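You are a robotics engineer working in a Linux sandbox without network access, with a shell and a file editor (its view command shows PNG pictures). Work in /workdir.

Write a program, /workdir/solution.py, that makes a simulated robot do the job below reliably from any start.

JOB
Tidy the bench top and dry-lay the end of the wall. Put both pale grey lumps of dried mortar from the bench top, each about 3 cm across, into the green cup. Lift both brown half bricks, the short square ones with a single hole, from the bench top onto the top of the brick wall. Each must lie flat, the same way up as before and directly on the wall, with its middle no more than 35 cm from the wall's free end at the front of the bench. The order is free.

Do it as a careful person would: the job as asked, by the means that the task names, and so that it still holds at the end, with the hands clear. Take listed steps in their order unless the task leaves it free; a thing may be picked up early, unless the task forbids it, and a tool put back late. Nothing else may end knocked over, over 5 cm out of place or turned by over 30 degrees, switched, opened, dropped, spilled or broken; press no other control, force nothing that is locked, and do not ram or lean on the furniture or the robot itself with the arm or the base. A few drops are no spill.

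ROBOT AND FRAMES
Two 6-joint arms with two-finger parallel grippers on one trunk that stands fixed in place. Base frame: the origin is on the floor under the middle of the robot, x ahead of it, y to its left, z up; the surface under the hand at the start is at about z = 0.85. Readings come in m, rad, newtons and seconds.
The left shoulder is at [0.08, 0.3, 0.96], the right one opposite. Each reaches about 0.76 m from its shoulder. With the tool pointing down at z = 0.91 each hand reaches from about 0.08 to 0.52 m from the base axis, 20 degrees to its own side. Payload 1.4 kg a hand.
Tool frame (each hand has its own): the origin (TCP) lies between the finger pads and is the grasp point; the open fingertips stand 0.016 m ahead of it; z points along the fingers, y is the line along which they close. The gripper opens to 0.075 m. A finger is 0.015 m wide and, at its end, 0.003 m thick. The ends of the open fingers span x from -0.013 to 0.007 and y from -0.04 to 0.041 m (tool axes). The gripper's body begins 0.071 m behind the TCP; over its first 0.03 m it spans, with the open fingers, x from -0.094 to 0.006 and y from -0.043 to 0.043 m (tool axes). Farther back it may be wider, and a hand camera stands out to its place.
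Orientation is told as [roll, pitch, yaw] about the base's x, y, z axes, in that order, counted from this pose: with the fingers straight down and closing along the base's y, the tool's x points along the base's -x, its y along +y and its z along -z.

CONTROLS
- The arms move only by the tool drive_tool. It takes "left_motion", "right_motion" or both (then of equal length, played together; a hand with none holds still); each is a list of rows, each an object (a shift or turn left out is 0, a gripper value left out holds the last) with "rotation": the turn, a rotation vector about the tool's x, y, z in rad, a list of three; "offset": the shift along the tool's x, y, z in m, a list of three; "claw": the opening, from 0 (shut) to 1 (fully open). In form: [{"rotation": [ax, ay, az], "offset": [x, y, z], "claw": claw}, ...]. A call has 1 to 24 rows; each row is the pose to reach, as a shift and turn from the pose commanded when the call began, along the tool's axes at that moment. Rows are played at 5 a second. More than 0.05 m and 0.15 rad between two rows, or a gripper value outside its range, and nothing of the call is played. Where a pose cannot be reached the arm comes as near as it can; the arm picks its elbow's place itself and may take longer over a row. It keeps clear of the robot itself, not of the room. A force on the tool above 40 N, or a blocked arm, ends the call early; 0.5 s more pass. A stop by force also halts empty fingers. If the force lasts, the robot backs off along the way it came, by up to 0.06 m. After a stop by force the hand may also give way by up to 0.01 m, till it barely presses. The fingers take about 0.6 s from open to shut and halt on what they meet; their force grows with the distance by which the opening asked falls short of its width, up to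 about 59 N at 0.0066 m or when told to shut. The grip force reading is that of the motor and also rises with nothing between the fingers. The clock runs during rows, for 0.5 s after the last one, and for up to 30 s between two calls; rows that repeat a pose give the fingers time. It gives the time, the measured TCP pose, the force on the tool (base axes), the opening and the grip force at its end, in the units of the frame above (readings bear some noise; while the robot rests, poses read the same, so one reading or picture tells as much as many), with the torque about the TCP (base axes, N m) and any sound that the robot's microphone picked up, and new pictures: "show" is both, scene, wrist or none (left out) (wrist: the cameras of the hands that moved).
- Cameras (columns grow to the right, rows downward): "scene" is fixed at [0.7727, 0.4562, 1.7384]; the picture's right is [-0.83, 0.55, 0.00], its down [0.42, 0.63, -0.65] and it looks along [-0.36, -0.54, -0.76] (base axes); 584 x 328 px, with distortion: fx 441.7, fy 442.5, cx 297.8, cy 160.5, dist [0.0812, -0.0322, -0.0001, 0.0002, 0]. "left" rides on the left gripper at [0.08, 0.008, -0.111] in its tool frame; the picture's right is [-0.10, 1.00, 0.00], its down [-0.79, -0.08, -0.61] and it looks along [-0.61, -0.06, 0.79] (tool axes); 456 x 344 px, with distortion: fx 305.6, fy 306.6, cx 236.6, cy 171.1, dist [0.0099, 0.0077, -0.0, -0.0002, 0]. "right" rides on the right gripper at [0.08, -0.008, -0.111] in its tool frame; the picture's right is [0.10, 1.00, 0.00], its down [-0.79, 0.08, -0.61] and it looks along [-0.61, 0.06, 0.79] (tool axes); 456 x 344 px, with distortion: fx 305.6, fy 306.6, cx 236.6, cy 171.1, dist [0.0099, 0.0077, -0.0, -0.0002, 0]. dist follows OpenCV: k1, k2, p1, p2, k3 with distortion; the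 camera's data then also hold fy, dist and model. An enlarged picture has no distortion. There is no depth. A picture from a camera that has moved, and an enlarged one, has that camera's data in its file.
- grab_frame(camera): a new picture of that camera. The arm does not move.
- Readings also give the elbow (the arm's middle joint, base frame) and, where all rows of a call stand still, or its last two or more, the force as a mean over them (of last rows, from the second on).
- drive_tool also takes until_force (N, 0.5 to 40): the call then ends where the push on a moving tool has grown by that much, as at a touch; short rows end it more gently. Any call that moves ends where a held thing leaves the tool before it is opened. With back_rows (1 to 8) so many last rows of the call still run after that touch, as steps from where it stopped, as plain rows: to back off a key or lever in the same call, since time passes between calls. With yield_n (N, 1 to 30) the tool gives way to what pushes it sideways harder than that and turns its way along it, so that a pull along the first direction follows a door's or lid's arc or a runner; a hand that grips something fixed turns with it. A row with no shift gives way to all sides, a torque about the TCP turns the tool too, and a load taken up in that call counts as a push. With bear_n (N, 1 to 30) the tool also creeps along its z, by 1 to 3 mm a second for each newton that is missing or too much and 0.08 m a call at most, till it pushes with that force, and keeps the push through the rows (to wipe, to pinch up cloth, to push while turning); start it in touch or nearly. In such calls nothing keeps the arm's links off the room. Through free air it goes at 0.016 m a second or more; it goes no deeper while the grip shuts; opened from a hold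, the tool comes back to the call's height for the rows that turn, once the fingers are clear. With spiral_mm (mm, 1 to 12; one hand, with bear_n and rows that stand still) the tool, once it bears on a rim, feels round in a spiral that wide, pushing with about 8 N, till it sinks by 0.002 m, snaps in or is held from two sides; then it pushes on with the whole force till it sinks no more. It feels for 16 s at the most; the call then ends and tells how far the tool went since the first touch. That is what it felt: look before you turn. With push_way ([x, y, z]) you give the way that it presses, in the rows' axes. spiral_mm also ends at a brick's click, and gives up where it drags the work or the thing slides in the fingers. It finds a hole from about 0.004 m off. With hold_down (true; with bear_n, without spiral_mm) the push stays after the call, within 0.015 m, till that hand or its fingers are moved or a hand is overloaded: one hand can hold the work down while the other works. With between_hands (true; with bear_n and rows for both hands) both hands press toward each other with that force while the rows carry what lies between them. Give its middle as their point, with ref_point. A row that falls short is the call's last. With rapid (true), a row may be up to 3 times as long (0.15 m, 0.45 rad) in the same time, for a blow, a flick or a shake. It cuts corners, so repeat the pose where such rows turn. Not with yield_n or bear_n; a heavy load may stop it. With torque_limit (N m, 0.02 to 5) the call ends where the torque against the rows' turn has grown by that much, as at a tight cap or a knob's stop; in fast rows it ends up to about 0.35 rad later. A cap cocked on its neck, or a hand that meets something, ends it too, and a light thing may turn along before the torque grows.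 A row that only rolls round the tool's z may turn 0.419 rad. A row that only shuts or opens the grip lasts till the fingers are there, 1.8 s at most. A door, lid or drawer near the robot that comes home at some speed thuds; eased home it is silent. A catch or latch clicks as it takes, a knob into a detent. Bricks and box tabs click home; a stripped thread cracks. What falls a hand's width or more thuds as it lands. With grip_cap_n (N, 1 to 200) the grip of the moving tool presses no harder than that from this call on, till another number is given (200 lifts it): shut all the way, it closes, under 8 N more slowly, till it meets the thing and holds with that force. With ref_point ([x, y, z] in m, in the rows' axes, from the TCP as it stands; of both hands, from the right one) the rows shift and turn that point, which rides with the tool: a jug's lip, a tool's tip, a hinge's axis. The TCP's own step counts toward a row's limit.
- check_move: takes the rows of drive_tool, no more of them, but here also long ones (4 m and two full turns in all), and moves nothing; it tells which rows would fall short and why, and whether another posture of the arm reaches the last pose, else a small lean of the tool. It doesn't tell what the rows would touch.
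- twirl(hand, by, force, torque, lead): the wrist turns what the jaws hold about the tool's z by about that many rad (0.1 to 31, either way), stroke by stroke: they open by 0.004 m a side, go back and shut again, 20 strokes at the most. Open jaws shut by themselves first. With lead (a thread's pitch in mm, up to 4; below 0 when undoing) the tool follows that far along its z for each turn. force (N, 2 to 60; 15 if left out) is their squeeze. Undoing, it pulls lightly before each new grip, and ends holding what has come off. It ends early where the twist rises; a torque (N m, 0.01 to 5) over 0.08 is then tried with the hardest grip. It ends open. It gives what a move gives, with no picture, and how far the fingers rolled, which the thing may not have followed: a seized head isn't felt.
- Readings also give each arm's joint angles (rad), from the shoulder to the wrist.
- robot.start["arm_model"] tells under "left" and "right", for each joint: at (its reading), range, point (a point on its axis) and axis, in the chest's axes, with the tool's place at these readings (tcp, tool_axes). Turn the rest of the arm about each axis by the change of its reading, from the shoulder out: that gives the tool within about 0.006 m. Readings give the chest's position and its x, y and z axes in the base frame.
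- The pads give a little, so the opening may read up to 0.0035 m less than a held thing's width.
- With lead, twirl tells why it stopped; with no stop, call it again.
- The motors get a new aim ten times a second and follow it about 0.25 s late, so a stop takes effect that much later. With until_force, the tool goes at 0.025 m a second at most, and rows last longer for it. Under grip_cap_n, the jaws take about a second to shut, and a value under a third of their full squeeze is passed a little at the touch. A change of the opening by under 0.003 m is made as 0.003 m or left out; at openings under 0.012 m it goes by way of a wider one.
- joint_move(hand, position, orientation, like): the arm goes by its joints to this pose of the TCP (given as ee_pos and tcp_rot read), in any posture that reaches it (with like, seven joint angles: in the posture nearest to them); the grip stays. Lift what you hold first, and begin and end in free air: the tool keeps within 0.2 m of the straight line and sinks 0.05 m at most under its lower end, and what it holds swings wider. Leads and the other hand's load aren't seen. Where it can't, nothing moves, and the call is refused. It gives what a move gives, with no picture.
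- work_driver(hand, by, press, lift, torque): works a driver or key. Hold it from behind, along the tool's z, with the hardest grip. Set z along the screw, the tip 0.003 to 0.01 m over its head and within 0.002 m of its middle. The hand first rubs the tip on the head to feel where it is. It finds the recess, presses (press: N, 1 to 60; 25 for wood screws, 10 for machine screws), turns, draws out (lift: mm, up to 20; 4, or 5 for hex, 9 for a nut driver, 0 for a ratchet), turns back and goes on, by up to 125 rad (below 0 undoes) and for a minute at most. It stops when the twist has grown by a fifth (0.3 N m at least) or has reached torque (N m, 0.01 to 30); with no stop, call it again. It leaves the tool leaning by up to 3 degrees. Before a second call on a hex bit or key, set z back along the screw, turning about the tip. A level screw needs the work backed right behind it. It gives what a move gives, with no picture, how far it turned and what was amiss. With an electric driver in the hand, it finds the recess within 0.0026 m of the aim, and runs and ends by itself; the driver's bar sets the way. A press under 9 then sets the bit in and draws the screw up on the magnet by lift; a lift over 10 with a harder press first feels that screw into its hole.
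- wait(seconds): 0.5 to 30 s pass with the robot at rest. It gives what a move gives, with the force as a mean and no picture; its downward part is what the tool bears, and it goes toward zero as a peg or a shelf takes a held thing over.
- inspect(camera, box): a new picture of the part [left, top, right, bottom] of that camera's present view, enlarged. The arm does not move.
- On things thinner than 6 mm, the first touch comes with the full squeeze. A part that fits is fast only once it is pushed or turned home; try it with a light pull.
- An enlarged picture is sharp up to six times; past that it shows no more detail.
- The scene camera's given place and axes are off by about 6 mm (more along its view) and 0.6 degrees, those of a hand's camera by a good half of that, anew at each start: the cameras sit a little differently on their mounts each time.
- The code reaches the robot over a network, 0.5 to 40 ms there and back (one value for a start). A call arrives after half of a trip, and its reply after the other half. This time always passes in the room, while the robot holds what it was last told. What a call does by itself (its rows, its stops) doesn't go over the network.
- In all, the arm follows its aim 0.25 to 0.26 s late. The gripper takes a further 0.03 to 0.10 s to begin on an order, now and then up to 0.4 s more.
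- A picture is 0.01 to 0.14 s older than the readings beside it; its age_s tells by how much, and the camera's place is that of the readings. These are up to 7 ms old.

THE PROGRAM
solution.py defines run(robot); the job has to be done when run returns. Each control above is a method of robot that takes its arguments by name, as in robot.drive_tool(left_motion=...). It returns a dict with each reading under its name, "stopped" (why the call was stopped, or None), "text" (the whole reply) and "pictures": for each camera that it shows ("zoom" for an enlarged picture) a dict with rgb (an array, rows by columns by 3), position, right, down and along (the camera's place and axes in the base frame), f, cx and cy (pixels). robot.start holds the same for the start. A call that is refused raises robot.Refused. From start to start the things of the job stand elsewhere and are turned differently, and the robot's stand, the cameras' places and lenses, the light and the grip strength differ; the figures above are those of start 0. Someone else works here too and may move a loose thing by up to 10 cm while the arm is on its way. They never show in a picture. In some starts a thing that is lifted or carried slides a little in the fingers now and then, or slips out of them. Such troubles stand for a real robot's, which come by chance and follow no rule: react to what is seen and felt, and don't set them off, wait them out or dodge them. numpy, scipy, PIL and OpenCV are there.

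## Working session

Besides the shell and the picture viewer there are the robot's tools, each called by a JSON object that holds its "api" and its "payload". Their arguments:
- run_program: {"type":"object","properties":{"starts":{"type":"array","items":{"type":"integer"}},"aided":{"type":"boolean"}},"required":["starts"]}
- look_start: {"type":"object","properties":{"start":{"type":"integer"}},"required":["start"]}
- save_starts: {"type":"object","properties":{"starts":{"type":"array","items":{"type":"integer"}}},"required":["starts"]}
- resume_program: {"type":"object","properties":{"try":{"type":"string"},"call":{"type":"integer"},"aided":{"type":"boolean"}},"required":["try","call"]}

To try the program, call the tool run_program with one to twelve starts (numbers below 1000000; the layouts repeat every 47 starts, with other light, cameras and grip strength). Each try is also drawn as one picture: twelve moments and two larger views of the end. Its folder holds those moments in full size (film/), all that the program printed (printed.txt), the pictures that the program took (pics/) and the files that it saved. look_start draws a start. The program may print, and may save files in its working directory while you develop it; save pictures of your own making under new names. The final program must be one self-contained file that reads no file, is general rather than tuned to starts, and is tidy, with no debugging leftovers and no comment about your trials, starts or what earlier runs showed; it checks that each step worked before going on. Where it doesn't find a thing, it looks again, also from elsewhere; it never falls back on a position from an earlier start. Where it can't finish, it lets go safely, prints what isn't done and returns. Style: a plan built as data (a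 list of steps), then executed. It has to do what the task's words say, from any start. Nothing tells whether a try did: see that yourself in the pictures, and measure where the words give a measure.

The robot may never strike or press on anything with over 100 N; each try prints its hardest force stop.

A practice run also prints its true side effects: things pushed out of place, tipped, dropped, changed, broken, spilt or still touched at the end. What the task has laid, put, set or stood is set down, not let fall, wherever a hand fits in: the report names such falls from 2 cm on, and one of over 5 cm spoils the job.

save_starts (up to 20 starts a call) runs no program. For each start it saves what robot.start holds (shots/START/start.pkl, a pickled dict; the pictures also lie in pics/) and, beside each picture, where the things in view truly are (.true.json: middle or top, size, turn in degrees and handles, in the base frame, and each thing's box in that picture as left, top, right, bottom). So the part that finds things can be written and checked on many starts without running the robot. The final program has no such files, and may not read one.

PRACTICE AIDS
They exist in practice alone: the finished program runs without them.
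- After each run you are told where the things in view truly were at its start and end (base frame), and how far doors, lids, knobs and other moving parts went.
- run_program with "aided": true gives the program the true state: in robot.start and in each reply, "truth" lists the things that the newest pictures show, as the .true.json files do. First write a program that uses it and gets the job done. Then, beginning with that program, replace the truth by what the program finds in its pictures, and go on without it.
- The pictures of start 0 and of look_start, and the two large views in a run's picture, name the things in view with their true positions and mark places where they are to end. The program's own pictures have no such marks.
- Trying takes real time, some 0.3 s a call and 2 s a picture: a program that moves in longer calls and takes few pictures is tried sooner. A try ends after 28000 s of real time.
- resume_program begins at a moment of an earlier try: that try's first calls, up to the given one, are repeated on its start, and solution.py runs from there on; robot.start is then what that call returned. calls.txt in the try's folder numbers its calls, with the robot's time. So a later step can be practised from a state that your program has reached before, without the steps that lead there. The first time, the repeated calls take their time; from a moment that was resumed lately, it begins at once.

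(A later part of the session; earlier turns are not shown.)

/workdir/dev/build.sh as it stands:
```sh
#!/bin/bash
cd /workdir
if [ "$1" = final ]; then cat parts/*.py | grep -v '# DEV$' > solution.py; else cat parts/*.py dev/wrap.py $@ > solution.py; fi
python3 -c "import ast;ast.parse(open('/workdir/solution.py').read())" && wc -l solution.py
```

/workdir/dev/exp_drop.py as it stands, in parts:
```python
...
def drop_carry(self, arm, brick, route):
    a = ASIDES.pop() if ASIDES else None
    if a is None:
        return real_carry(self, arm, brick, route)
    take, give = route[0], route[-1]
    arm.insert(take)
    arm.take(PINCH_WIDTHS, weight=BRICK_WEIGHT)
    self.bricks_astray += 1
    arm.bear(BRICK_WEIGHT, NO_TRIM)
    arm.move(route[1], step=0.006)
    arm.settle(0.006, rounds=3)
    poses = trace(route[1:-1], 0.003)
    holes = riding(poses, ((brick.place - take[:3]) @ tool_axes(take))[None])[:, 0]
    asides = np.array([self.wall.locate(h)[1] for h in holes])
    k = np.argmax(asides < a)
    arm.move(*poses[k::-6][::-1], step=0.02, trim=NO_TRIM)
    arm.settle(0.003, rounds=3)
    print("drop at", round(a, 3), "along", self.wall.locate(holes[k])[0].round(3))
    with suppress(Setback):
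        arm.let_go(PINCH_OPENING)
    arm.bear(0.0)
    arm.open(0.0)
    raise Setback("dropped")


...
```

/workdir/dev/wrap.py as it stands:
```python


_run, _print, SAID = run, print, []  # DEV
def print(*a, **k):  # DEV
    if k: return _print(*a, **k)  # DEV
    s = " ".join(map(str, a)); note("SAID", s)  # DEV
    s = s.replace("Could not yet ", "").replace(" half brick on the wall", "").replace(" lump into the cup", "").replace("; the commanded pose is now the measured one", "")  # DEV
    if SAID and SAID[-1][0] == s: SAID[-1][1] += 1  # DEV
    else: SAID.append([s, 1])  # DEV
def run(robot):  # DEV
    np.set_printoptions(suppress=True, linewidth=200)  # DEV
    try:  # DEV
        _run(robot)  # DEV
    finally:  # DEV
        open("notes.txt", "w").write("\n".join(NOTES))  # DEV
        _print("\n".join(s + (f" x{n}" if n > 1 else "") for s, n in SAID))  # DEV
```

{"api": "run_program", "payload": {"starts": [166,169,170,200,212,207,208,209], "aided": true}}

```text
start 166: the program ran to its end; ended at 242 s after 158 calls; force stops 0; side effects: half brick was dropped, not set down; picture: runs/051_start166/film.png
truly, at the start (base frame, m): mortar dropping middle [0.487, -0.068, 0.86], turned 22.0 degrees; mixing cup middle [0.552, 0.325, 0.893], turned -92.0 degrees; mortar dropping middle [0.576, 0.106, 0.858], turned -108.0 degrees; half brick middle [0.655, -0.196, 0.878], turned -53.0 degrees; brick wall top top [0.65, -0.391, 0.894], turned -90.0 degrees; half brick middle [0.603, -0.041, 0.878], turned -107.0 degrees; mortared block middle [0.739, 0.335, 0.887], turned -88.0 degrees; concrete block middle [0.739, 0.08, 0.878], turned -87.0 degrees; face brick middle [0.739, 0.59, 0.878], turned -94.0 degrees
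truly, at the end (base frame, m): mortar dropping middle [0.487, -0.068, 0.86], turned 22.0 degrees; mixing cup middle [0.552, 0.325, 0.893], turned -92.0 degrees; mortar dropping middle [0.576, 0.106, 0.858], turned -108.0 degrees; half brick middle [0.643, -0.28, 0.877], turned -69.0 degrees; half brick middle [0.633, -0.389, 0.922], turned -178.0 degrees
drop at 0.113 along 0.192
lay one: dropped
lay the other: no view shows any bricks that could be tried x2
laid 1

start 169: the program ran to its end; ended at 245 s after 158 calls; force stops 0; side effects: half brick tipped; half brick was dropped, not set down; picture: runs/051_start169/film.png
truly, at the start (base frame, m): mortar dropping middle [0.416, -0.064, 0.86], turned -120.0 degrees; mixing cup middle [0.554, 0.268, 0.893], turned -176.0 degrees; mortar dropping middle [0.507, 0.171, 0.858], turned -178.0 degrees; half brick middle [0.497, -0.187, 0.878], turned -166.0 degrees; brick wall top top [0.55, -0.391, 0.894], turned -90.0 degrees; half brick middle [0.511, -0.059, 0.878], turned 81.0 degrees; mortared block middle [0.715, 0.304, 0.887], turned -88.0 degrees; concrete block middle [0.715, 0.049, 0.878], turned -87.0 degrees; face brick middle [0.715, 0.559, 0.878], turned -94.0 degrees
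truly, at the end (base frame, m): mortar dropping middle [0.416, -0.064, 0.86], turned -120.0 degrees; mixing cup middle [0.554, 0.268, 0.893], turned -176.0 degrees; mortar dropping middle [0.507, 0.171, 0.858], turned -178.0 degrees; half brick middle [0.403, -0.31, 0.883], turned 180.0 degrees; half brick middle [0.541, -0.393, 0.922], turned 3.0 degrees
lay one: the hand's camera does not show the half brick
drop at 0.074 along 0.054
lay the other: dropped
lay the other: no view shows any bricks that could be tried x2
laid 1

start 170: the program ran to its end; ended at 1490 s after 923 calls; force stops 0; side effects: half brick tipped; half brick was dropped, not set down; picture: runs/051_start170/film.png
truly, at the start (base frame, m): mortar dropping middle [0.464, 0.141, 0.86], turned -177.0 degrees; mixing cup middle [0.397, 0.244, 0.893], turned -21.0 degrees; mortar dropping middle [0.519, 0.07, 0.858], turned 167.0 degrees; half brick middle [0.528, -0.155, 0.878], turned -171.0 degrees; brick wall top top [0.5, -0.391, 0.894], turned -90.0 degrees; half brick middle [0.396, -0.073, 0.878], turned -15.0 degrees; mortared block middle [0.631, 0.335, 0.887], turned -88.0 degrees; concrete block middle [0.631, 0.08, 0.878], turned -87.0 degrees; face brick middle [0.631, 0.59, 0.878], turned -94.0 degrees; jointing iron middle [0.741, 0.657, 0.864], turned 88.0 degrees; brick trowel middle [0.842, 0.116, 0.883], turned -22.0 degrees
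truly, at the end (base frame, m): mortar dropping middle [0.464, 0.141, 0.86], turned -177.0 degrees; mixing cup middle [0.397, 0.244, 0.893], turned -21.0 degrees; mortar dropping middle [0.519, 0.07, 0.858], turned 167.0 degrees; half brick middle [0.471, -0.3, 0.885], turned -180.0 degrees; brick wall top top [0.5, -0.391, 0.894], turned -90.0 degrees; half brick middle [0.38, -0.114, 0.878], turned 10.0 degrees
drop at 0.055 along 0.184
lay one: dropped
lay one: something is in the half brick's way x6
lay the other: something is in the half brick's way x5
lay one: something is in the half brick's way x7
lay the other: something is in the half brick's way x6
laid 0

start 200: the program ran to its end; ended at 1460 s after 926 calls; force stops 0; side effects: half brick tipped; half brick was dropped, not set down; picture: runs/051_start200/film.png
truly, at the start (base frame, m): mortar dropping middle [0.434, -0.104, 0.86], turned -129.0 degrees; mixing cup middle [0.414, 0.105, 0.893], turned -177.0 degrees; mortar dropping middle [0.553, 0.006, 0.858], turned 2.0 degrees; half brick middle [0.525, -0.239, 0.878], turned 107.0 degrees; brick wall top top [0.55, -0.441, 0.894], turned -90.0 degrees; half brick middle [0.575, -0.091, 0.878], turned 106.0 degrees; mortared block middle [0.715, 0.246, 0.887], turned -88.0 degrees; face brick middle [0.715, 0.501, 0.878], turned -94.0 degrees; concrete block middle [0.715, -0.009, 0.878], turned -87.0 degrees
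truly, at the end (base frame, m): mortar dropping middle [0.434, -0.104, 0.86], turned -129.0 degrees; mixing cup middle [0.414, 0.105, 0.893], turned -177.0 degrees; mortar dropping middle [0.562, 0.067, 0.858], turned -5.0 degrees; half brick middle [0.51, -0.354, 0.883], turned 90.0 degrees; brick wall top top [0.55, -0.441, 0.894], turned -90.0 degrees; half brick middle [0.513, 0.012, 0.878], turned 101.0 degrees
drop at 0.092 along 0.168
lay one: dropped
lay one: something is in the half brick's way x4
lay one: the hand's camera does not show the half brick
lay one: something is in the half brick's way
lay the other: something is in the half brick's way x7
lay one: something is in the half brick's way x3
lay one: the hand's camera does not show the half brick x2
lay one: something is in the half brick's way
lay the other: something is in the half brick's way x7
laid 0

start 212: the program ran to its end; ended at 395 s after 247 calls; force stops 0; side effects: half brick tipped; half brick was dropped, not set down; picture: runs/051_start212/film.png
truly, at the start (base frame, m): mortar dropping middle [0.543, 0.129, 0.86], turned -94.0 degrees; mixing cup middle [0.567, 0.261, 0.893], turned -3.0 degrees; mortar dropping middle [0.483, 0.179, 0.858], turned -10.0 degrees; half brick middle [0.57, -0.227, 0.878], turned -161.0 degrees; brick wall top top [0.65, -0.391, 0.894], turned -90.0 degrees; half brick middle [0.586, 0.003, 0.878], turned 121.0 degrees; mortared block middle [0.73, 0.335, 0.887], turned -88.0 degrees; concrete block middle [0.73, 0.08, 0.878], turned -87.0 degrees; face brick middle [0.73, 0.59, 0.878], turned -94.0 degrees
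truly, at the end (base frame, m): mortar dropping middle [0.543, 0.129, 0.86], turned -94.0 degrees; mixing cup middle [0.567, 0.261, 0.893], turned -3.0 degrees; mortar dropping middle [0.483, 0.179, 0.858], turned -10.0 degrees; half brick middle [0.631, -0.389, 0.922], turned -180.0 degrees; half brick middle [0.512, -0.308, 0.883], turned 90.0 degrees
drop at 0.058 along 0.055
lay the other: dropped
lay the other: the hand's camera does not show the half brick x4
lay the other: no view shows any bricks that could be tried x2
laid 1

start 207: the program ran to its end; ended at 266 s after 189 calls; force stops 0; side effects: half brick tipped; half brick was dropped, not set down; picture: runs/051_start207/film.png
truly, at the start (base frame, m): mortar dropping middle [0.449, -0.006, 0.86], turned 86.0 degrees; mixing cup middle [0.511, 0.281, 0.893], turned 102.0 degrees; mortar dropping middle [0.492, 0.14, 0.858], turned -88.0 degrees; half brick middle [0.505, -0.197, 0.878], turned -74.0 degrees; half brick middle [0.553, -0.037, 0.878], turned 27.0 degrees; mortared block middle [0.718, 0.335, 0.887], turned -88.0 degrees; concrete block middle [0.718, 0.08, 0.878], turned -87.0 degrees
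truly, at the end (base frame, m): mortar dropping middle [0.449, -0.006, 0.86], turned 86.0 degrees; mixing cup middle [0.511, 0.281, 0.893], turned 102.0 degrees; mortar dropping middle [0.492, 0.14, 0.858], turned -88.0 degrees; half brick middle [0.485, -0.388, 0.922], turned -91.0 degrees
lay the other: the hand's camera does not show the half brick
drop at 0.041 along 0.055
lay the other: dropped
lay the other: no view shows any bricks that could be tried x2
laid 1

start 208: the program ran to its end; ended at 240 s after 155 calls; force stops 0; side effects: half brick tipped; half brick was dropped, not set down; picture: runs/051_start208/film.png
truly, at the start (base frame, m): mortar dropping middle [0.451, -0.015, 0.86], turned 89.0 degrees; mixing cup middle [0.416, 0.175, 0.893], turned 98.0 degrees; mortar dropping middle [0.586, 0.096, 0.858], turned -41.0 degrees; half brick middle [0.572, -0.202, 0.878], turned -141.0 degrees; brick wall top top [0.55, -0.391, 0.894], turned -90.0 degrees; half brick middle [0.582, -0.058, 0.878], turned -111.0 degrees; mortared block middle [0.715, 0.293, 0.887], turned -88.0 degrees; face brick middle [0.715, 0.548, 0.878], turned -94.0 degrees; concrete block middle [0.715, 0.038, 0.878], turned -87.0 degrees
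truly, at the end (base frame, m): mortar dropping middle [0.451, -0.015, 0.86], turned 89.0 degrees; mixing cup middle [0.416, 0.175, 0.893], turned 98.0 degrees; mortar dropping middle [0.586, 0.096, 0.858], turned -41.0 degrees; half brick middle [0.528, -0.385, 0.922], turned 179.0 degrees; half brick middle [0.403, -0.307, 0.883], turned -180.0 degrees
drop at 0.066 along 0.054
lay the other: dropped
lay the other: no view shows any bricks that could be tried x2
laid 1

start 209: the program ran to its end; ended at 160 s after 116 calls; force stops 0; side effects: none; picture: runs/051_start209/film.png
truly, at the start (base frame, m): mortar dropping middle [0.383, 0.043, 0.86], turned -65.0 degrees; mixing cup middle [0.474, 0.247, 0.893], turned -74.0 degrees; mortar dropping middle [0.432, 0.095, 0.858], turned 148.0 degrees; half brick middle [0.526, -0.195, 0.878], turned -56.0 degrees; brick wall top top [0.5, -0.391, 0.894], turned -90.0 degrees; half brick middle [0.513, -0.046, 0.878], turned 99.0 degrees; concrete block middle [0.665, 0.046, 0.878], turned -87.0 degrees; face brick middle [0.665, 0.556, 0.878], turned -94.0 degrees
truly, at the end (base frame, m): mortar dropping middle [0.383, 0.043, 0.86], turned -65.0 degrees; mixing cup middle [0.474, 0.247, 0.893], turned -74.0 degrees; mortar dropping middle [0.432, 0.095, 0.858], turned 148.0 degrees; half brick middle [0.494, -0.401, 0.922], turned -91.0 degrees; half brick middle [0.38, -0.398, 0.922], turned 89.0 degrees
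drop at 0.046 along 0.055
lay the other: dropped
laid 2
```

```bash
cd /workdir/dev && sed -i 's/^    arm.open(0.0)$/    arm.open(0.0); arm.lost_at = arm.place/' exp_drop.py && ./build.sh dev/exp_drop.py
```

```text
1590 solution.py
```

{"api": "run_program", "payload": {"starts": [166,169,170,200,212,207], "aided": true}}

```text
start 166: the program ran to its end; ended at 291 s after 200 calls; force stops 0; side effects: half brick tipped; half brick was dropped, not set down; picture: runs/052_start166/film.png
truly, at the start (base frame, m): mortar dropping middle [0.487, -0.068, 0.86], turned 22.0 degrees; mixing cup middle [0.552, 0.325, 0.893], turned -92.0 degrees; mortar dropping middle [0.576, 0.106, 0.858], turned -108.0 degrees; half brick middle [0.655, -0.196, 0.878], turned -53.0 degrees; brick wall top top [0.65, -0.391, 0.894], turned -90.0 degrees; half brick middle [0.603, -0.041, 0.878], turned -107.0 degrees; mortared block middle [0.739, 0.335, 0.887], turned -88.0 degrees; concrete block middle [0.739, 0.08, 0.878], turned -87.0 degrees; face brick middle [0.739, 0.59, 0.878], turned -94.0 degrees
truly, at the end (base frame, m): mortar dropping middle [0.487, -0.068, 0.86], turned 22.0 degrees; mixing cup middle [0.552, 0.325, 0.893], turned -92.0 degrees; mortar dropping middle [0.576, 0.106, 0.858], turned -108.0 degrees; half brick middle [0.646, -0.301, 0.195], turned 161.0 degrees; half brick middle [0.631, -0.387, 0.922], turned -178.0 degrees
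drop at 0.056 along 0.183
lay one: dropped
lay one: the hand's camera does not show the tipped half brick x4
lay the other: no view shows any bricks that could be tried x2
laid 1

start 169: the program ran to its end; ended at 225 s after 155 calls; force stops 0; side effects: none; picture: runs/052_start169/film.png
truly, at the start (base frame, m): mortar dropping middle [0.416, -0.064, 0.86], turned -120.0 degrees; mixing cup middle [0.554, 0.268, 0.893], turned -176.0 degrees; mortar dropping middle [0.507, 0.171, 0.858], turned -178.0 degrees; half brick middle [0.497, -0.187, 0.878], turned -166.0 degrees; brick wall top top [0.55, -0.391, 0.894], turned -90.0 degrees; half brick middle [0.511, -0.059, 0.878], turned 81.0 degrees; mortared block middle [0.715, 0.304, 0.887], turned -88.0 degrees; concrete block middle [0.715, 0.049, 0.878], turned -87.0 degrees; face brick middle [0.715, 0.559, 0.878], turned -94.0 degrees
truly, at the end (base frame, m): mortar dropping middle [0.416, -0.064, 0.86], turned -120.0 degrees; mixing cup middle [0.554, 0.268, 0.893], turned -176.0 degrees; mortar dropping middle [0.507, 0.171, 0.858], turned -178.0 degrees; half brick middle [0.537, -0.391, 0.922], turned -177.0 degrees; half brick middle [0.416, -0.389, 0.922], turned 4.0 degrees
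lay one: the hand's camera does not show the half brick
drop at 0.074 along 0.054
lay the other: dropped
laid 2

start 170: the program ran to its end; ended at 276 s after 195 calls; force stops 0; side effects: none; picture: runs/052_start170/film.png
truly, at the start (base frame, m): mortar dropping middle [0.464, 0.141, 0.86], turned -177.0 degrees; mixing cup middle [0.397, 0.244, 0.893], turned -21.0 degrees; mortar dropping middle [0.519, 0.07, 0.858], turned 167.0 degrees; half brick middle [0.528, -0.155, 0.878], turned -171.0 degrees; brick wall top top [0.5, -0.391, 0.894], turned -90.0 degrees; half brick middle [0.396, -0.073, 0.878], turned -15.0 degrees; mortared block middle [0.631, 0.335, 0.887], turned -88.0 degrees; concrete block middle [0.631, 0.08, 0.878], turned -87.0 degrees; face brick middle [0.631, 0.59, 0.878], turned -94.0 degrees; jointing iron middle [0.741, 0.657, 0.864], turned 88.0 degrees; brick trowel middle [0.842, 0.116, 0.883], turned -22.0 degrees
truly, at the end (base frame, m): mortar dropping middle [0.464, 0.141, 0.86], turned -177.0 degrees; mixing cup middle [0.397, 0.244, 0.893], turned -21.0 degrees; mortar dropping middle [0.519, 0.07, 0.858], turned 167.0 degrees; half brick middle [0.37, -0.393, 0.922], turned 180.0 degrees; brick wall top top [0.5, -0.391, 0.894], turned -90.0 degrees; half brick middle [0.49, -0.395, 0.922], turned -92.0 degrees
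drop at 0.055 along 0.183
lay one: dropped
lay one: the finger did not go into the hole
laid 2

start 200: the program ran to its end; ended at 280 s after 193 calls; force stops 0; side effects: half brick tipped; picture: runs/052_start200/film.png
truly, at the start (base frame, m): mortar dropping middle [0.434, -0.104, 0.86], turned -129.0 degrees; mixing cup middle [0.414, 0.105, 0.893], turned -177.0 degrees; mortar dropping middle [0.553, 0.006, 0.858], turned 2.0 degrees; half brick middle [0.525, -0.239, 0.878], turned 107.0 degrees; brick wall top top [0.55, -0.441, 0.894], turned -90.0 degrees; half brick middle [0.575, -0.091, 0.878], turned 106.0 degrees; mortared block middle [0.715, 0.246, 0.887], turned -88.0 degrees; face brick middle [0.715, 0.501, 0.878], turned -94.0 degrees; concrete block middle [0.715, -0.009, 0.878], turned -87.0 degrees
truly, at the end (base frame, m): mortar dropping middle [0.434, -0.104, 0.86], turned -129.0 degrees; mixing cup middle [0.414, 0.105, 0.893], turned -177.0 degrees; mortar dropping middle [0.553, 0.006, 0.858], turned 2.0 degrees; half brick middle [0.475, -0.356, 0.883], turned 90.0 degrees; half brick middle [0.537, -0.451, 0.922], turned 94.0 degrees
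drop at 0.092 along 0.169
lay one: dropped
lay one: the hand's camera does not show the tipped half brick x4
lay the other: no view shows any bricks that could be tried x2
laid 1

start 212: the program ran to its end; ended at 227 s after 145 calls; force stops 0; side effects: none; picture: runs/052_start212/film.png
truly, at the start (base frame, m): mortar dropping middle [0.543, 0.129, 0.86], turned -94.0 degrees; mixing cup middle [0.567, 0.261, 0.893], turned -3.0 degrees; mortar dropping middle [0.483, 0.179, 0.858], turned -10.0 degrees; half brick middle [0.57, -0.227, 0.878], turned -161.0 degrees; brick wall top top [0.65, -0.391, 0.894], turned -90.0 degrees; half brick middle [0.586, 0.003, 0.878], turned 121.0 degrees; mortared block middle [0.73, 0.335, 0.887], turned -88.0 degrees; concrete block middle [0.73, 0.08, 0.878], turned -87.0 degrees; face brick middle [0.73, 0.59, 0.878], turned -94.0 degrees
truly, at the end (base frame, m): mortar dropping middle [0.543, 0.129, 0.86], turned -94.0 degrees; mixing cup middle [0.567, 0.261, 0.893], turned -3.0 degrees; mortar dropping middle [0.483, 0.179, 0.858], turned -10.0 degrees; half brick middle [0.636, -0.39, 0.922], turned -180.0 degrees; half brick middle [0.513, -0.388, 0.922], turned 91.0 degrees
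drop at 0.06 along 0.055
lay the other: dropped
lay the other: the hand's camera does not show the half brick
laid 2

start 207: the program ran to its end; ended at 383 s after 273 calls; force stops 0; side effects: half brick tipped; picture: runs/052_start207/film.png
truly, at the start (base frame, m): mortar dropping middle [0.449, -0.006, 0.86], turned 86.0 degrees; mixing cup middle [0.511, 0.281, 0.893], turned 102.0 degrees; mortar dropping middle [0.492, 0.14, 0.858], turned -88.0 degrees; half brick middle [0.505, -0.197, 0.878], turned -74.0 degrees; half brick middle [0.553, -0.037, 0.878], turned 27.0 degrees; mortared block middle [0.718, 0.335, 0.887], turned -88.0 degrees; concrete block middle [0.718, 0.08, 0.878], turned -87.0 degrees
truly, at the end (base frame, m): mortar dropping middle [0.449, -0.006, 0.86], turned 86.0 degrees; mixing cup middle [0.511, 0.281, 0.893], turned 102.0 degrees; mortar dropping middle [0.492, 0.14, 0.858], turned -88.0 degrees; half brick middle [0.488, -0.388, 0.922], turned -91.0 degrees; half brick middle [0.374, -0.308, 0.883], turned 0.0 degrees
drop at 0.063 along 0.054
lay the other: dropped
lay the other: the hand's camera does not show the half brick x4
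lay the other: no view shows any bricks that could be tried x2
laid 1
```

```bash
cd /workdir; ls; ls parts dev; cat dev/build.sh; cat parts/8_job.py
```

```text
dev
parts
pics
runs
shots
solution.py
start0
dev:
a1.py
a2.py
a3.py
base.py
build.sh
c1.py
cal.pkl
cal.py
cal2.py
collect.py
drags.py
e1.py
e10.py
e2.py
e3.py
e4.py
e5.py
e6.py
e7.py
e8.py
e9.py
ed.py
edge.py
exp_common.py
exp_cup.py
exp_deep.py
exp_drop.py
exp_far.py
exp_grip.py
exp_grip2.py
exp_grip3.py
exp_peek.py
exp_res.py
exp_slip.py
exp_stuck.py
exp_sync.py
exp_wall.py
fails.py
fit_hand.py
g1.py
g10.py
g11.py
g12.py
g13.py
g14.py
g2.py
g3.py
g4.py
g5.py
g6.py
g7.py
g8.py
g9.py
grip017.pkl
grip021.pkl
grip021b.pkl
lib.py
lst.py
lumps.pkl
m.png
m0.png
m1.png
m2.png
mont.py
mos
mos.py
mp.py
n.sh
nt.sh
p1.py
p2.py
p3.py
p4.py
parts_021
parts_033
parts_043
r.py
r1.py
rel.py
t1.py
t10.py
t11.py
t12.py
t2.py
t3.py
t4.py
t5.py
t6.py
t68.py
t7.py
t8.py
t9.py
tab.py
takes.py
vis.py
w1.py
w153.py
w2.py
wd.py
wd2.py
wd3.py
wf.py
wf2.py
wf3.py
wf4.py
wf5.py
wrap.py
wv.py

parts:
1_head.py
2_shapes.py
3_kin.py
4_arm.py
5_view.py
6_find.py
7_plan.py
8_job.py
#!/bin/bash
cd /workdir
if [ "$1" = final ]; then cat parts/*.py | grep -v '# DEV$' > solution.py; else cat parts/*.py dev/wrap.py $@ > solution.py; fi
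python3 -c "import ast;ast.parse(open('/workdir/solution.py').read())" && wc -l solution.py
# ---------------------------------------------------------------- the job

class Job:
    """What is known of the bench, and the actions that the plan is made of.

    The scene camera's aim is corrected by where the right hand finds the wall. A hand's
    view of a thing still differs a little from the map; those round it are taken to do so too.
    """

    def __init__(self, robot):
        self.robot = robot
        self.arms = {side: Arm(robot, side) for side in SHOULDER}
        self.wall, self.scene_correction, self.seen = None, Rotation.identity(), {}
        self.laid, self.unconfirmed, self.failures = [], [], []
        self.bricks_astray, self.lumps_in_cup = 0, 0

    # Looking.

    def views(self):
        """The scene camera's view with the arms out of it, then views from the hands."""
        for arm in self.arms.values():
            arm.park()
        view = scene_mosaic(self.robot)
        yield view.turned(self.scene_correction, view.eye)
        for side, pose in LOOKOUTS:
            arm = self.arms[side]
            arm.open(FULL_OPENING)
            arm.travel(as_pose(pose))
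            view = arm.look()
            arm.park()
            yield view

    def survey(self, *wanted):
        """Map the bench afresh, from as many views as it takes to see the wanted things."""
        if self.wall is None:
            raise Impasse("the bench cannot be mapped without the wall")
        self.seen = {"bricks": list(self.unconfirmed), "lumps": [], "cups": [], "blocks": []}
        for view in self.views():
            if self.seen["cups"]:
                for cup in find_cups(view):
                    view = view.turned(view.aim_error(cup.place, self.seen["cups"][0].place), view.eye)
            self.map_things(view)
            note("survey", {k: [t.place.round(3).tolist() for t in v] for k, v in self.seen.items()})  # DEV
            if all(self.candidates(kind, most_failures=1) for kind in wanted):
                return
        for kind in wanted:
            if not self.candidates(kind):
                raise Impasse(f"no view shows any {kind} that could be tried")

    def map_things(self, view):
        """Add what is new in the view; a brick that has slipped may lie on the wall."""
        def add(kind, things, least_aside, most_aside=1.0):
            self.seen[kind] += [
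                thing for thing in things if least_aside < self.wall.locate(thing.place)[1] < most_aside
                and all(apart(thing.place, known.place) > 0.07 for known in self.seen[kind] + self.laid)]

        cups = find_cups(view)
        lumps = [lump for lump in find_lumps(view) if not any(
            cup.side_gap(view.in_line(lump.place, cup.top)) < -0.002 for cup in cups)]
        lumps = [lump for lump in lumps
                 if any(apart(lump.place, shoulder) < FULL_REACH for shoulder in SHOULDER.values())]
        add("lumps", lumps, 0.1)
        add("cups", [] if self.seen["cups"] else cups, 0.1)
        add("blocks", find_blocks(view), 0.12)
        add("bricks", find_bricks(view, BRICK_TOP), 0.06, 0.8)
        if self.is_brick_missing():
            add("bricks", find_bricks(view, LAID_TOP), -0.06, 0.06)

    def is_brick_missing(self):
        return self.bricks_astray and len(self.seen["bricks"] + self.laid) < 2

    def failures_at(self, thing):
        return sum(apart(thing.place, place) < 0.008 for place in self.failures)

    def candidates(self, kind, most_failures=3):
        """The things of a kind that have been tried least often where they now lie."""
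        fewest = min([most_failures, *map(self.failures_at, self.seen[kind])])
        return [thing for thing in self.seen[kind] if self.failures_at(thing) == fewest]

    def obstacles(self, mapped, found=None):
        """All that stands round a mapped thing, for a hand that has found it a little way off."""
        shift = np.clip((found or mapped).place - mapped.place, -0.025, 0.025)
        loose = [thing.moved(shift) for thing in sum(self.seen.values(), [self.wall.off_bench()])
                 if thing is not mapped]
        return loose + [thing.moved(shift * UP[:3]) for thing in self.laid + self.wall.obstacles()]

    def home_in(self, arm, mapped, spot, plan):
        """Look, plan and come nearer until the hand hovers over the start of its route."""
        attempt = self.failures_at(mapped)
        in_doubt = arm.taken_at is None and attempt == 0
        self.failures.append(mapped.place)
        arm.travel(lookout_pose(arm.side, mapped, self.obstacles(mapped), attempt))
        thing, favoured = mapped, None
        for tolerance, short in [(0.05, 0.012)] + 5 * [(0.036, 0.0)]:
            thing = spot(arm.look(), thing)
            note("spotted", thing.place, thing.yaw, "mapped", mapped.place)  # DEV
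            if in_doubt and apart(thing.place, mapped.place) > tolerance:
                raise Setback("it is no longer where it was mapped")
            cost, route = plan(thing, self.obstacles(mapped, thing), favoured)
            if cost == np.inf:
                raise Setback("there is no room or reach for the hand")
            favoured = route[0]
            hover = favoured + HOVER * upward(favoured)
            if length((hover - arm.goal) * [1, 1, 0.7, 0.07, 0.07, 0.07]) < 0.008:
                return thing, route
            arm.travel(hover - short * forward(hover))
            arm.settle(0.004, rounds=3)
        raise Setback("the looks at it do not agree")

    # The wall and the half bricks.

    def gauge_wall(self):
        """Find the wall, then measure its end from close by with the hand that lays the bricks."""
        for count, view in enumerate(self.views()):
            rough = find_wall(view)
            self.wall = rough and self.measure_wall(self.arms["right"], rough)
            if self.wall is not None:
                if count == 0:
                    self.scene_correction = view.aim_error(rough.end, self.wall.end)**TRUST_IN_HAND
                    self.wall = replace(self.wall, heading=rough.heading)
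                return
        raise Impasse("no view shows the wall's end")

    @staticmethod
    def measure_wall(arm, rough):
        """The wall as seen from beside its end, and then more exactly from nearly above it."""
        def seen_from(wall, along, aside, leeway):
            pose = np.r_[wall.point(along, aside, 0.07), rough.heading, 0.3, 0.0]
            if not reachable(arm.side, pose):
                return None
            arm.travel(pose)
            return fit_wall(arm.look(), wall, [leeway, 0.05, 0.025, 0.12, 0.1])

        beside = seen_from(rough, -0.025, 0.06, leeway=0.06)
        above = beside and seen_from(beside, -0.04, 0.02, leeway=0.025)
        arm.park()
        return above

    def lay_brick(self, hardest=np.inf):
        arm, plan = self.arms["right"], partial(plan_brick, self.wall)
        arm.open(PINCH_OPENING)
        if arm.lost_at is not None and 0.05 < self.wall.locate(arm.lost_at)[1] < 0.2:
            self.rescue_brick(arm)
        self.survey("bricks")
        mapped = min(self.candidates("bricks"),
                     key=lambda brick: (plan(brick, self.obstacles(brick)).cost, brick.place[0]))
        if self.wall.carries(mapped) and self.confirm_laid(arm, mapped):
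            return
        if self.is_worth_dragging(mapped, plan):
            self.drag_brick(arm, mapped)
            return
        if plan(mapped, self.obstacles(mapped)).cost > hardest:
            raise Impasse("it lies awkwardly, and is left until the lumps are out of its way")
        brick = self.carry_brick(arm, *self.home_in(arm, mapped, spot_brick, plan))
        self.unconfirmed = [other for other in self.unconfirmed if other is not mapped] + [brick]
        if not self.confirm_laid(arm, brick):
            raise Setback("the half brick is not seen lying squarely on the wall")

    def confirm_laid(self, arm, expected):
        """Look at a brick on the wall, and count it if it lies as it should."""
        arm.travel(lookout_pose(arm.side, expected, self.obstacles(expected), self.failures_at(expected)))
        try:
            brick = spot_brick(arm.look(), expected)
        except Setback:
            return False
        note("confirm", self.wall.locate(brick.place), brick.place[2] - LAID_TOP, brick.yaw)  # DEV
        if self.wall.carries(brick):
            self.laid.append(half_brick(at_level(brick.place[:2], LAID_TOP), brick.yaw))
            self.failures = []
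            self.unconfirmed = [other for other in self.unconfirmed if other is not expected]
        return self.wall.carries(brick)

    def is_worth_dragging(self, brick, plan):
        """Whether the brick is much easier to pinch nearer by; two failures reverse the choice."""
        obstacles = self.obstacles(brick)
        cost, drag = plan(brick, obstacles).cost, plan_drag(self.wall, brick, obstacles).route
        if drag is None or cost == np.inf:
            return drag is not None
        gain = cost - plan(brick.moved((drag[1] - drag[0])[:3]), obstacles).cost
        return gain > -AWKWARD and (cost > AWKWARD and gain > 0.1) != (self.failures_at(brick) > 1)

    def drag_brick(self, arm, mapped):
        """Spread the fingers in the brick's hole and slide it nearer, pressing lightly down."""
        _, (hook, end) = self.home_in(arm, mapped, spot_brick, partial(plan_drag, self.wall))
        arm.open(HOOK_OPENING)
        arm.insert(hook)
        try:
            arm.bear(-3.0)
            arm.open(0.02, force=20)
            arm.play(trace([hook, end], 0.006), load=-6.0)
        finally:
            arm.withdraw(0.0)

    def rescue_brick(self, arm):
        """If a brick that slipped by the wall is not on the bench, fetch it out of the gap there."""
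        self.survey()
        on_bench = [brick for brick in self.seen["bricks"] if not self.wall.is_under(brick.place)]
        fallen, plan = self.wall.brick_in_gap(arm.lost_at), partial(plan_rescue, self.wall)
        if len(on_bench + self.laid) < 2 and self.failures_at(fallen) < 4:
            self.carry_brick(arm, *self.home_in(arm, fallen, spot_tipped_brick, plan))
        arm.lost_at = None

    def carry_brick(self, arm, brick, route):
        """Pinch the brick, take it along the route and let go; gives it as it should then lie."""
        take, give = route[0], route[-1]
        arm.insert(take)
        arm.take(PINCH_WIDTHS, weight=BRICK_WEIGHT)
        self.bricks_astray += 1
        self.dbg = arm.place[2] - take[2]  # DEV
        arm.bear(BRICK_WEIGHT, NO_TRIM)
        arm.move(route[1], step=0.006)
        arm.settle(0.006, rounds=3)
        climbs = np.diff(route[1:-1, 2]) > 0.001
        for leg in np.split(route[2:-1], 1 + np.flatnonzero(climbs[:-1] & ~climbs[1:])):
            arm.move(*leg, step=0.02, trim=NO_TRIM)
            if arm.place[2] < arm.goal[2] - 0.006:
                arm.settle(0.006, rounds=2)
        if apart(arm.place, give) > 0.03 or arm.settle(0.003, rounds=4) > 0.015:
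            raise Setback("something is in the half brick's way")
        arm.move(give - 0.006 * UP, step=0.005)
        arm.bear(0.0)
        note("rest", arm.place[2] - give[2], "took", self.dbg, "lean", give[4])  # DEV
        if abs(arm.place[2] - give[2]) > 0.02:
            arm.bear(BRICK_WEIGHT)
            raise Setback("the half brick did not come to rest at the proper height")
        arm.withdraw(PINCH_OPENING)
        self.bricks_astray -= 1
        hole = give[:3] + tool_axes(give) @ ((brick.place - take[:3]) @ tool_axes(take))
        return half_brick(at_level(hole[:2], LAID_TOP), self.wall.heading)

    # The lumps and the cup.

    def bin_lump(self):
        self.survey("lumps", "cups")
        cup = self.seen["cups"][0]
        at_cup = {side: plan_cup(side, 0.026, cup, self.obstacles(cup)).cost for side in self.arms}
        by_relay = min(at_cup.values()) + 0.6
        if by_relay == np.inf:
            raise Impasse("neither hand reaches into the cup")
        costs = {(lump, side): (plan_lump(side, lump, self.obstacles(lump)).cost
                                + min(at_cup[side], by_relay))
                 for lump in self.candidates("lumps")[:2] for side in self.arms}
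        lump, side = min(costs, key=costs.get)
        self.take_lump(self.arms[side], lump)
        self.seen["lumps"].remove(lump)
        if at_cup[side] > by_relay:
            self.pass_lump_on(self.arms[side], cup)
        else:
            self.set_into_cup(self.arms[side], cup)

    def take_lump(self, arm, mapped):
        """Feel for the bench at either side of the lump, centre the fingers on it and grip."""
        arm.open(LUMP_OPENING)
        lump, (pose,) = self.home_in(arm, mapped, spot_lump, partial(plan_lump, arm.side))
        offset, drift, trim = pose - as_pose(lump.place), np.zeros(6), arm.trim
        for tolerance in (0.002, 0.0025, 0.003, 0.01):
            level = lump.place[2] + arm.touch_down(pose - drift)
            drift[:2] += arm.place[:2] - pose[:2]
            lump = replace(lump, place=arm.view.in_line(lump.place, level))
            pose = offset + as_pose(lump.place)
            note("close", level - LUMP_Z, lump.place, (pose[:3] - arm.place) * 1000)  # DEV
            if level > LUMP_Z + 0.02:
                raise Setback("the hand came to rest above the bench")
            if length(frame(pose[3]) @ (pose[:2] - arm.place[:2]) * [1, 0.5]) < tolerance:
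                break
            arm.move(arm.pose + 0.02 * UP, pose + HOVER * UP, step=0.01, load=0.0, trim=trim)
            lump = spot_lump(arm.look(), lump)
        else:
            raise Setback("the fingers do not come down beside the lump")
        self.dbg = 2 * lump.radius, frame(pose[3]) @ (arm.place - pose[:3])[:2], arm.place  # DEV
        width = arm.shut(LUMP_SQUEEZE)
        if width > WIDEST_LUMP:
            # A finger has caught on something, so come down once more with a narrower opening.
            arm.let_go(LUMP_OPENING)
            arm.move(arm.pose + 0.03 * UP, step=0.01, load=0.0, trim=trim)
            arm.open(max(width - 0.009, WIDEST_LUMP))
            arm.touch_down(pose - drift)
        arm.take((np.clip(1.55 * lump.radius, 0.0178, 0.022), WIDEST_LUMP), LUMP_SQUEEZE)
        self.dbg += arm.opening, arm.place  # DEV
        arm.move(pose + HOVER * UP, step=0.01, load=0.0)

    def pass_lump_on(self, arm, cup):
        """Set the lump down where the hand that reaches the cup can take it."""
        cost, (pose,) = plan_relay(arm.side, self.wall, [cup] + self.obstacles(cup))
        if cost == np.inf:
            raise Setback("there is no free spot between the hands")
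        arm.travel(pose + HOVER * UP)
        arm.touch_down(pose)
        arm.let_go(LUMP_OPENING)

    def set_into_cup(self, arm, mapped):
        """Lower the lump to the cup's floor and let go, opening no wider than the cup allows."""
        width = arm.opening
        plan = partial(plan_cup, arm.side, width)
        cup, (mouth, pose) = self.home_in(arm, mapped, spot_cup, plan)
        self.failures.pop()
        arm.move(mouth - 0.008 * UP, step=0.01)
        for _ in range(3):
            arm.settle()
            arm.move(pose, step=0.006)
            if arm.settle(0.003, rounds=2) > 0.025:
                raise Setback("the hand did not get down into the cup")
            for rise in (0.012, 0.035):
                arm.let_go(width + 0.008)
                arm.open(arm.opening - 0.0035)
                arm.move(pose + rise * UP, step=0.008)
            width = arm.shut(LUMP_SQUEEZE)
            if width < EMPTY_OPENING:
                break
        arm.move(mouth + HOVER * UP, step=0.008)
        arm.settle(0.006, rounds=3)
        arm.let_go(LUMP_OPENING)
        if apart(spot_cup(arm.look(), cup).place, pose) > CUP_FOOT_RADIUS:
            raise Setback("the cup is not where the lump was set down")
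        self.lumps_in_cup += 1

    def let_go_safely(self):
        for arm in self.arms.values():
            for _ in range(3):
                try:
                    arm.put_back()
                    arm.park()
                    break
                except (Setback, self.robot.Refused) as trouble:
                    print(f"While clearing the {arm.side} hand: {trouble}")
                    arm.take_stock()


Step = namedtuple("Step", "aim action is_done")
LAY_IF_EASY = partial(Job.lay_brick, hardest=0.5)
PLAN = [
    Step("gauge the wall's end", Job.gauge_wall, lambda job: job.wall is not None),
    Step("lay one half brick on the wall", LAY_IF_EASY, lambda job: len(job.laid) >= 1),
    Step("lay the other half brick on the wall", LAY_IF_EASY, lambda job: len(job.laid) >= 2),
    Step("put one lump into the cup", Job.bin_lump, lambda job: job.lumps_in_cup >= 1),
    Step("put the other lump into the cup", Job.bin_lump, lambda job: job.lumps_in_cup >= 2),
    Step("lay one half brick on the wall", Job.lay_brick, lambda job: len(job.laid) >= 1),
    Step("lay the other half brick on the wall", Job.lay_brick, lambda job: len(job.laid) >= 2),
]


def carry_out(job, step):
    """Try a step until it has worked, with the hands clear after each try."""
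    for _ in range(TRIES):
        if step.is_done(job):
            return
        try:
            note("=====", step.aim)  # DEV
            step.action(job)
        except (Setback, job.robot.Refused) as trouble:
            print(f"Could not yet {step.aim}: {trouble}")
            note("!!!!!", trouble)  # DEV
            if isinstance(trouble, Impasse):
                return
        finally:
            job.let_go_safely()


def run(robot):
    job = Job(robot)
    for _ in range(PASSES):
        job.failures.clear()
        for step in PLAN:
            carry_out(job, step)
    left = dict.fromkeys(step.aim for step in PLAN if not step.is_done(job))
    print("Not done: " + "; ".join(left) if left else "The job is done.")
```

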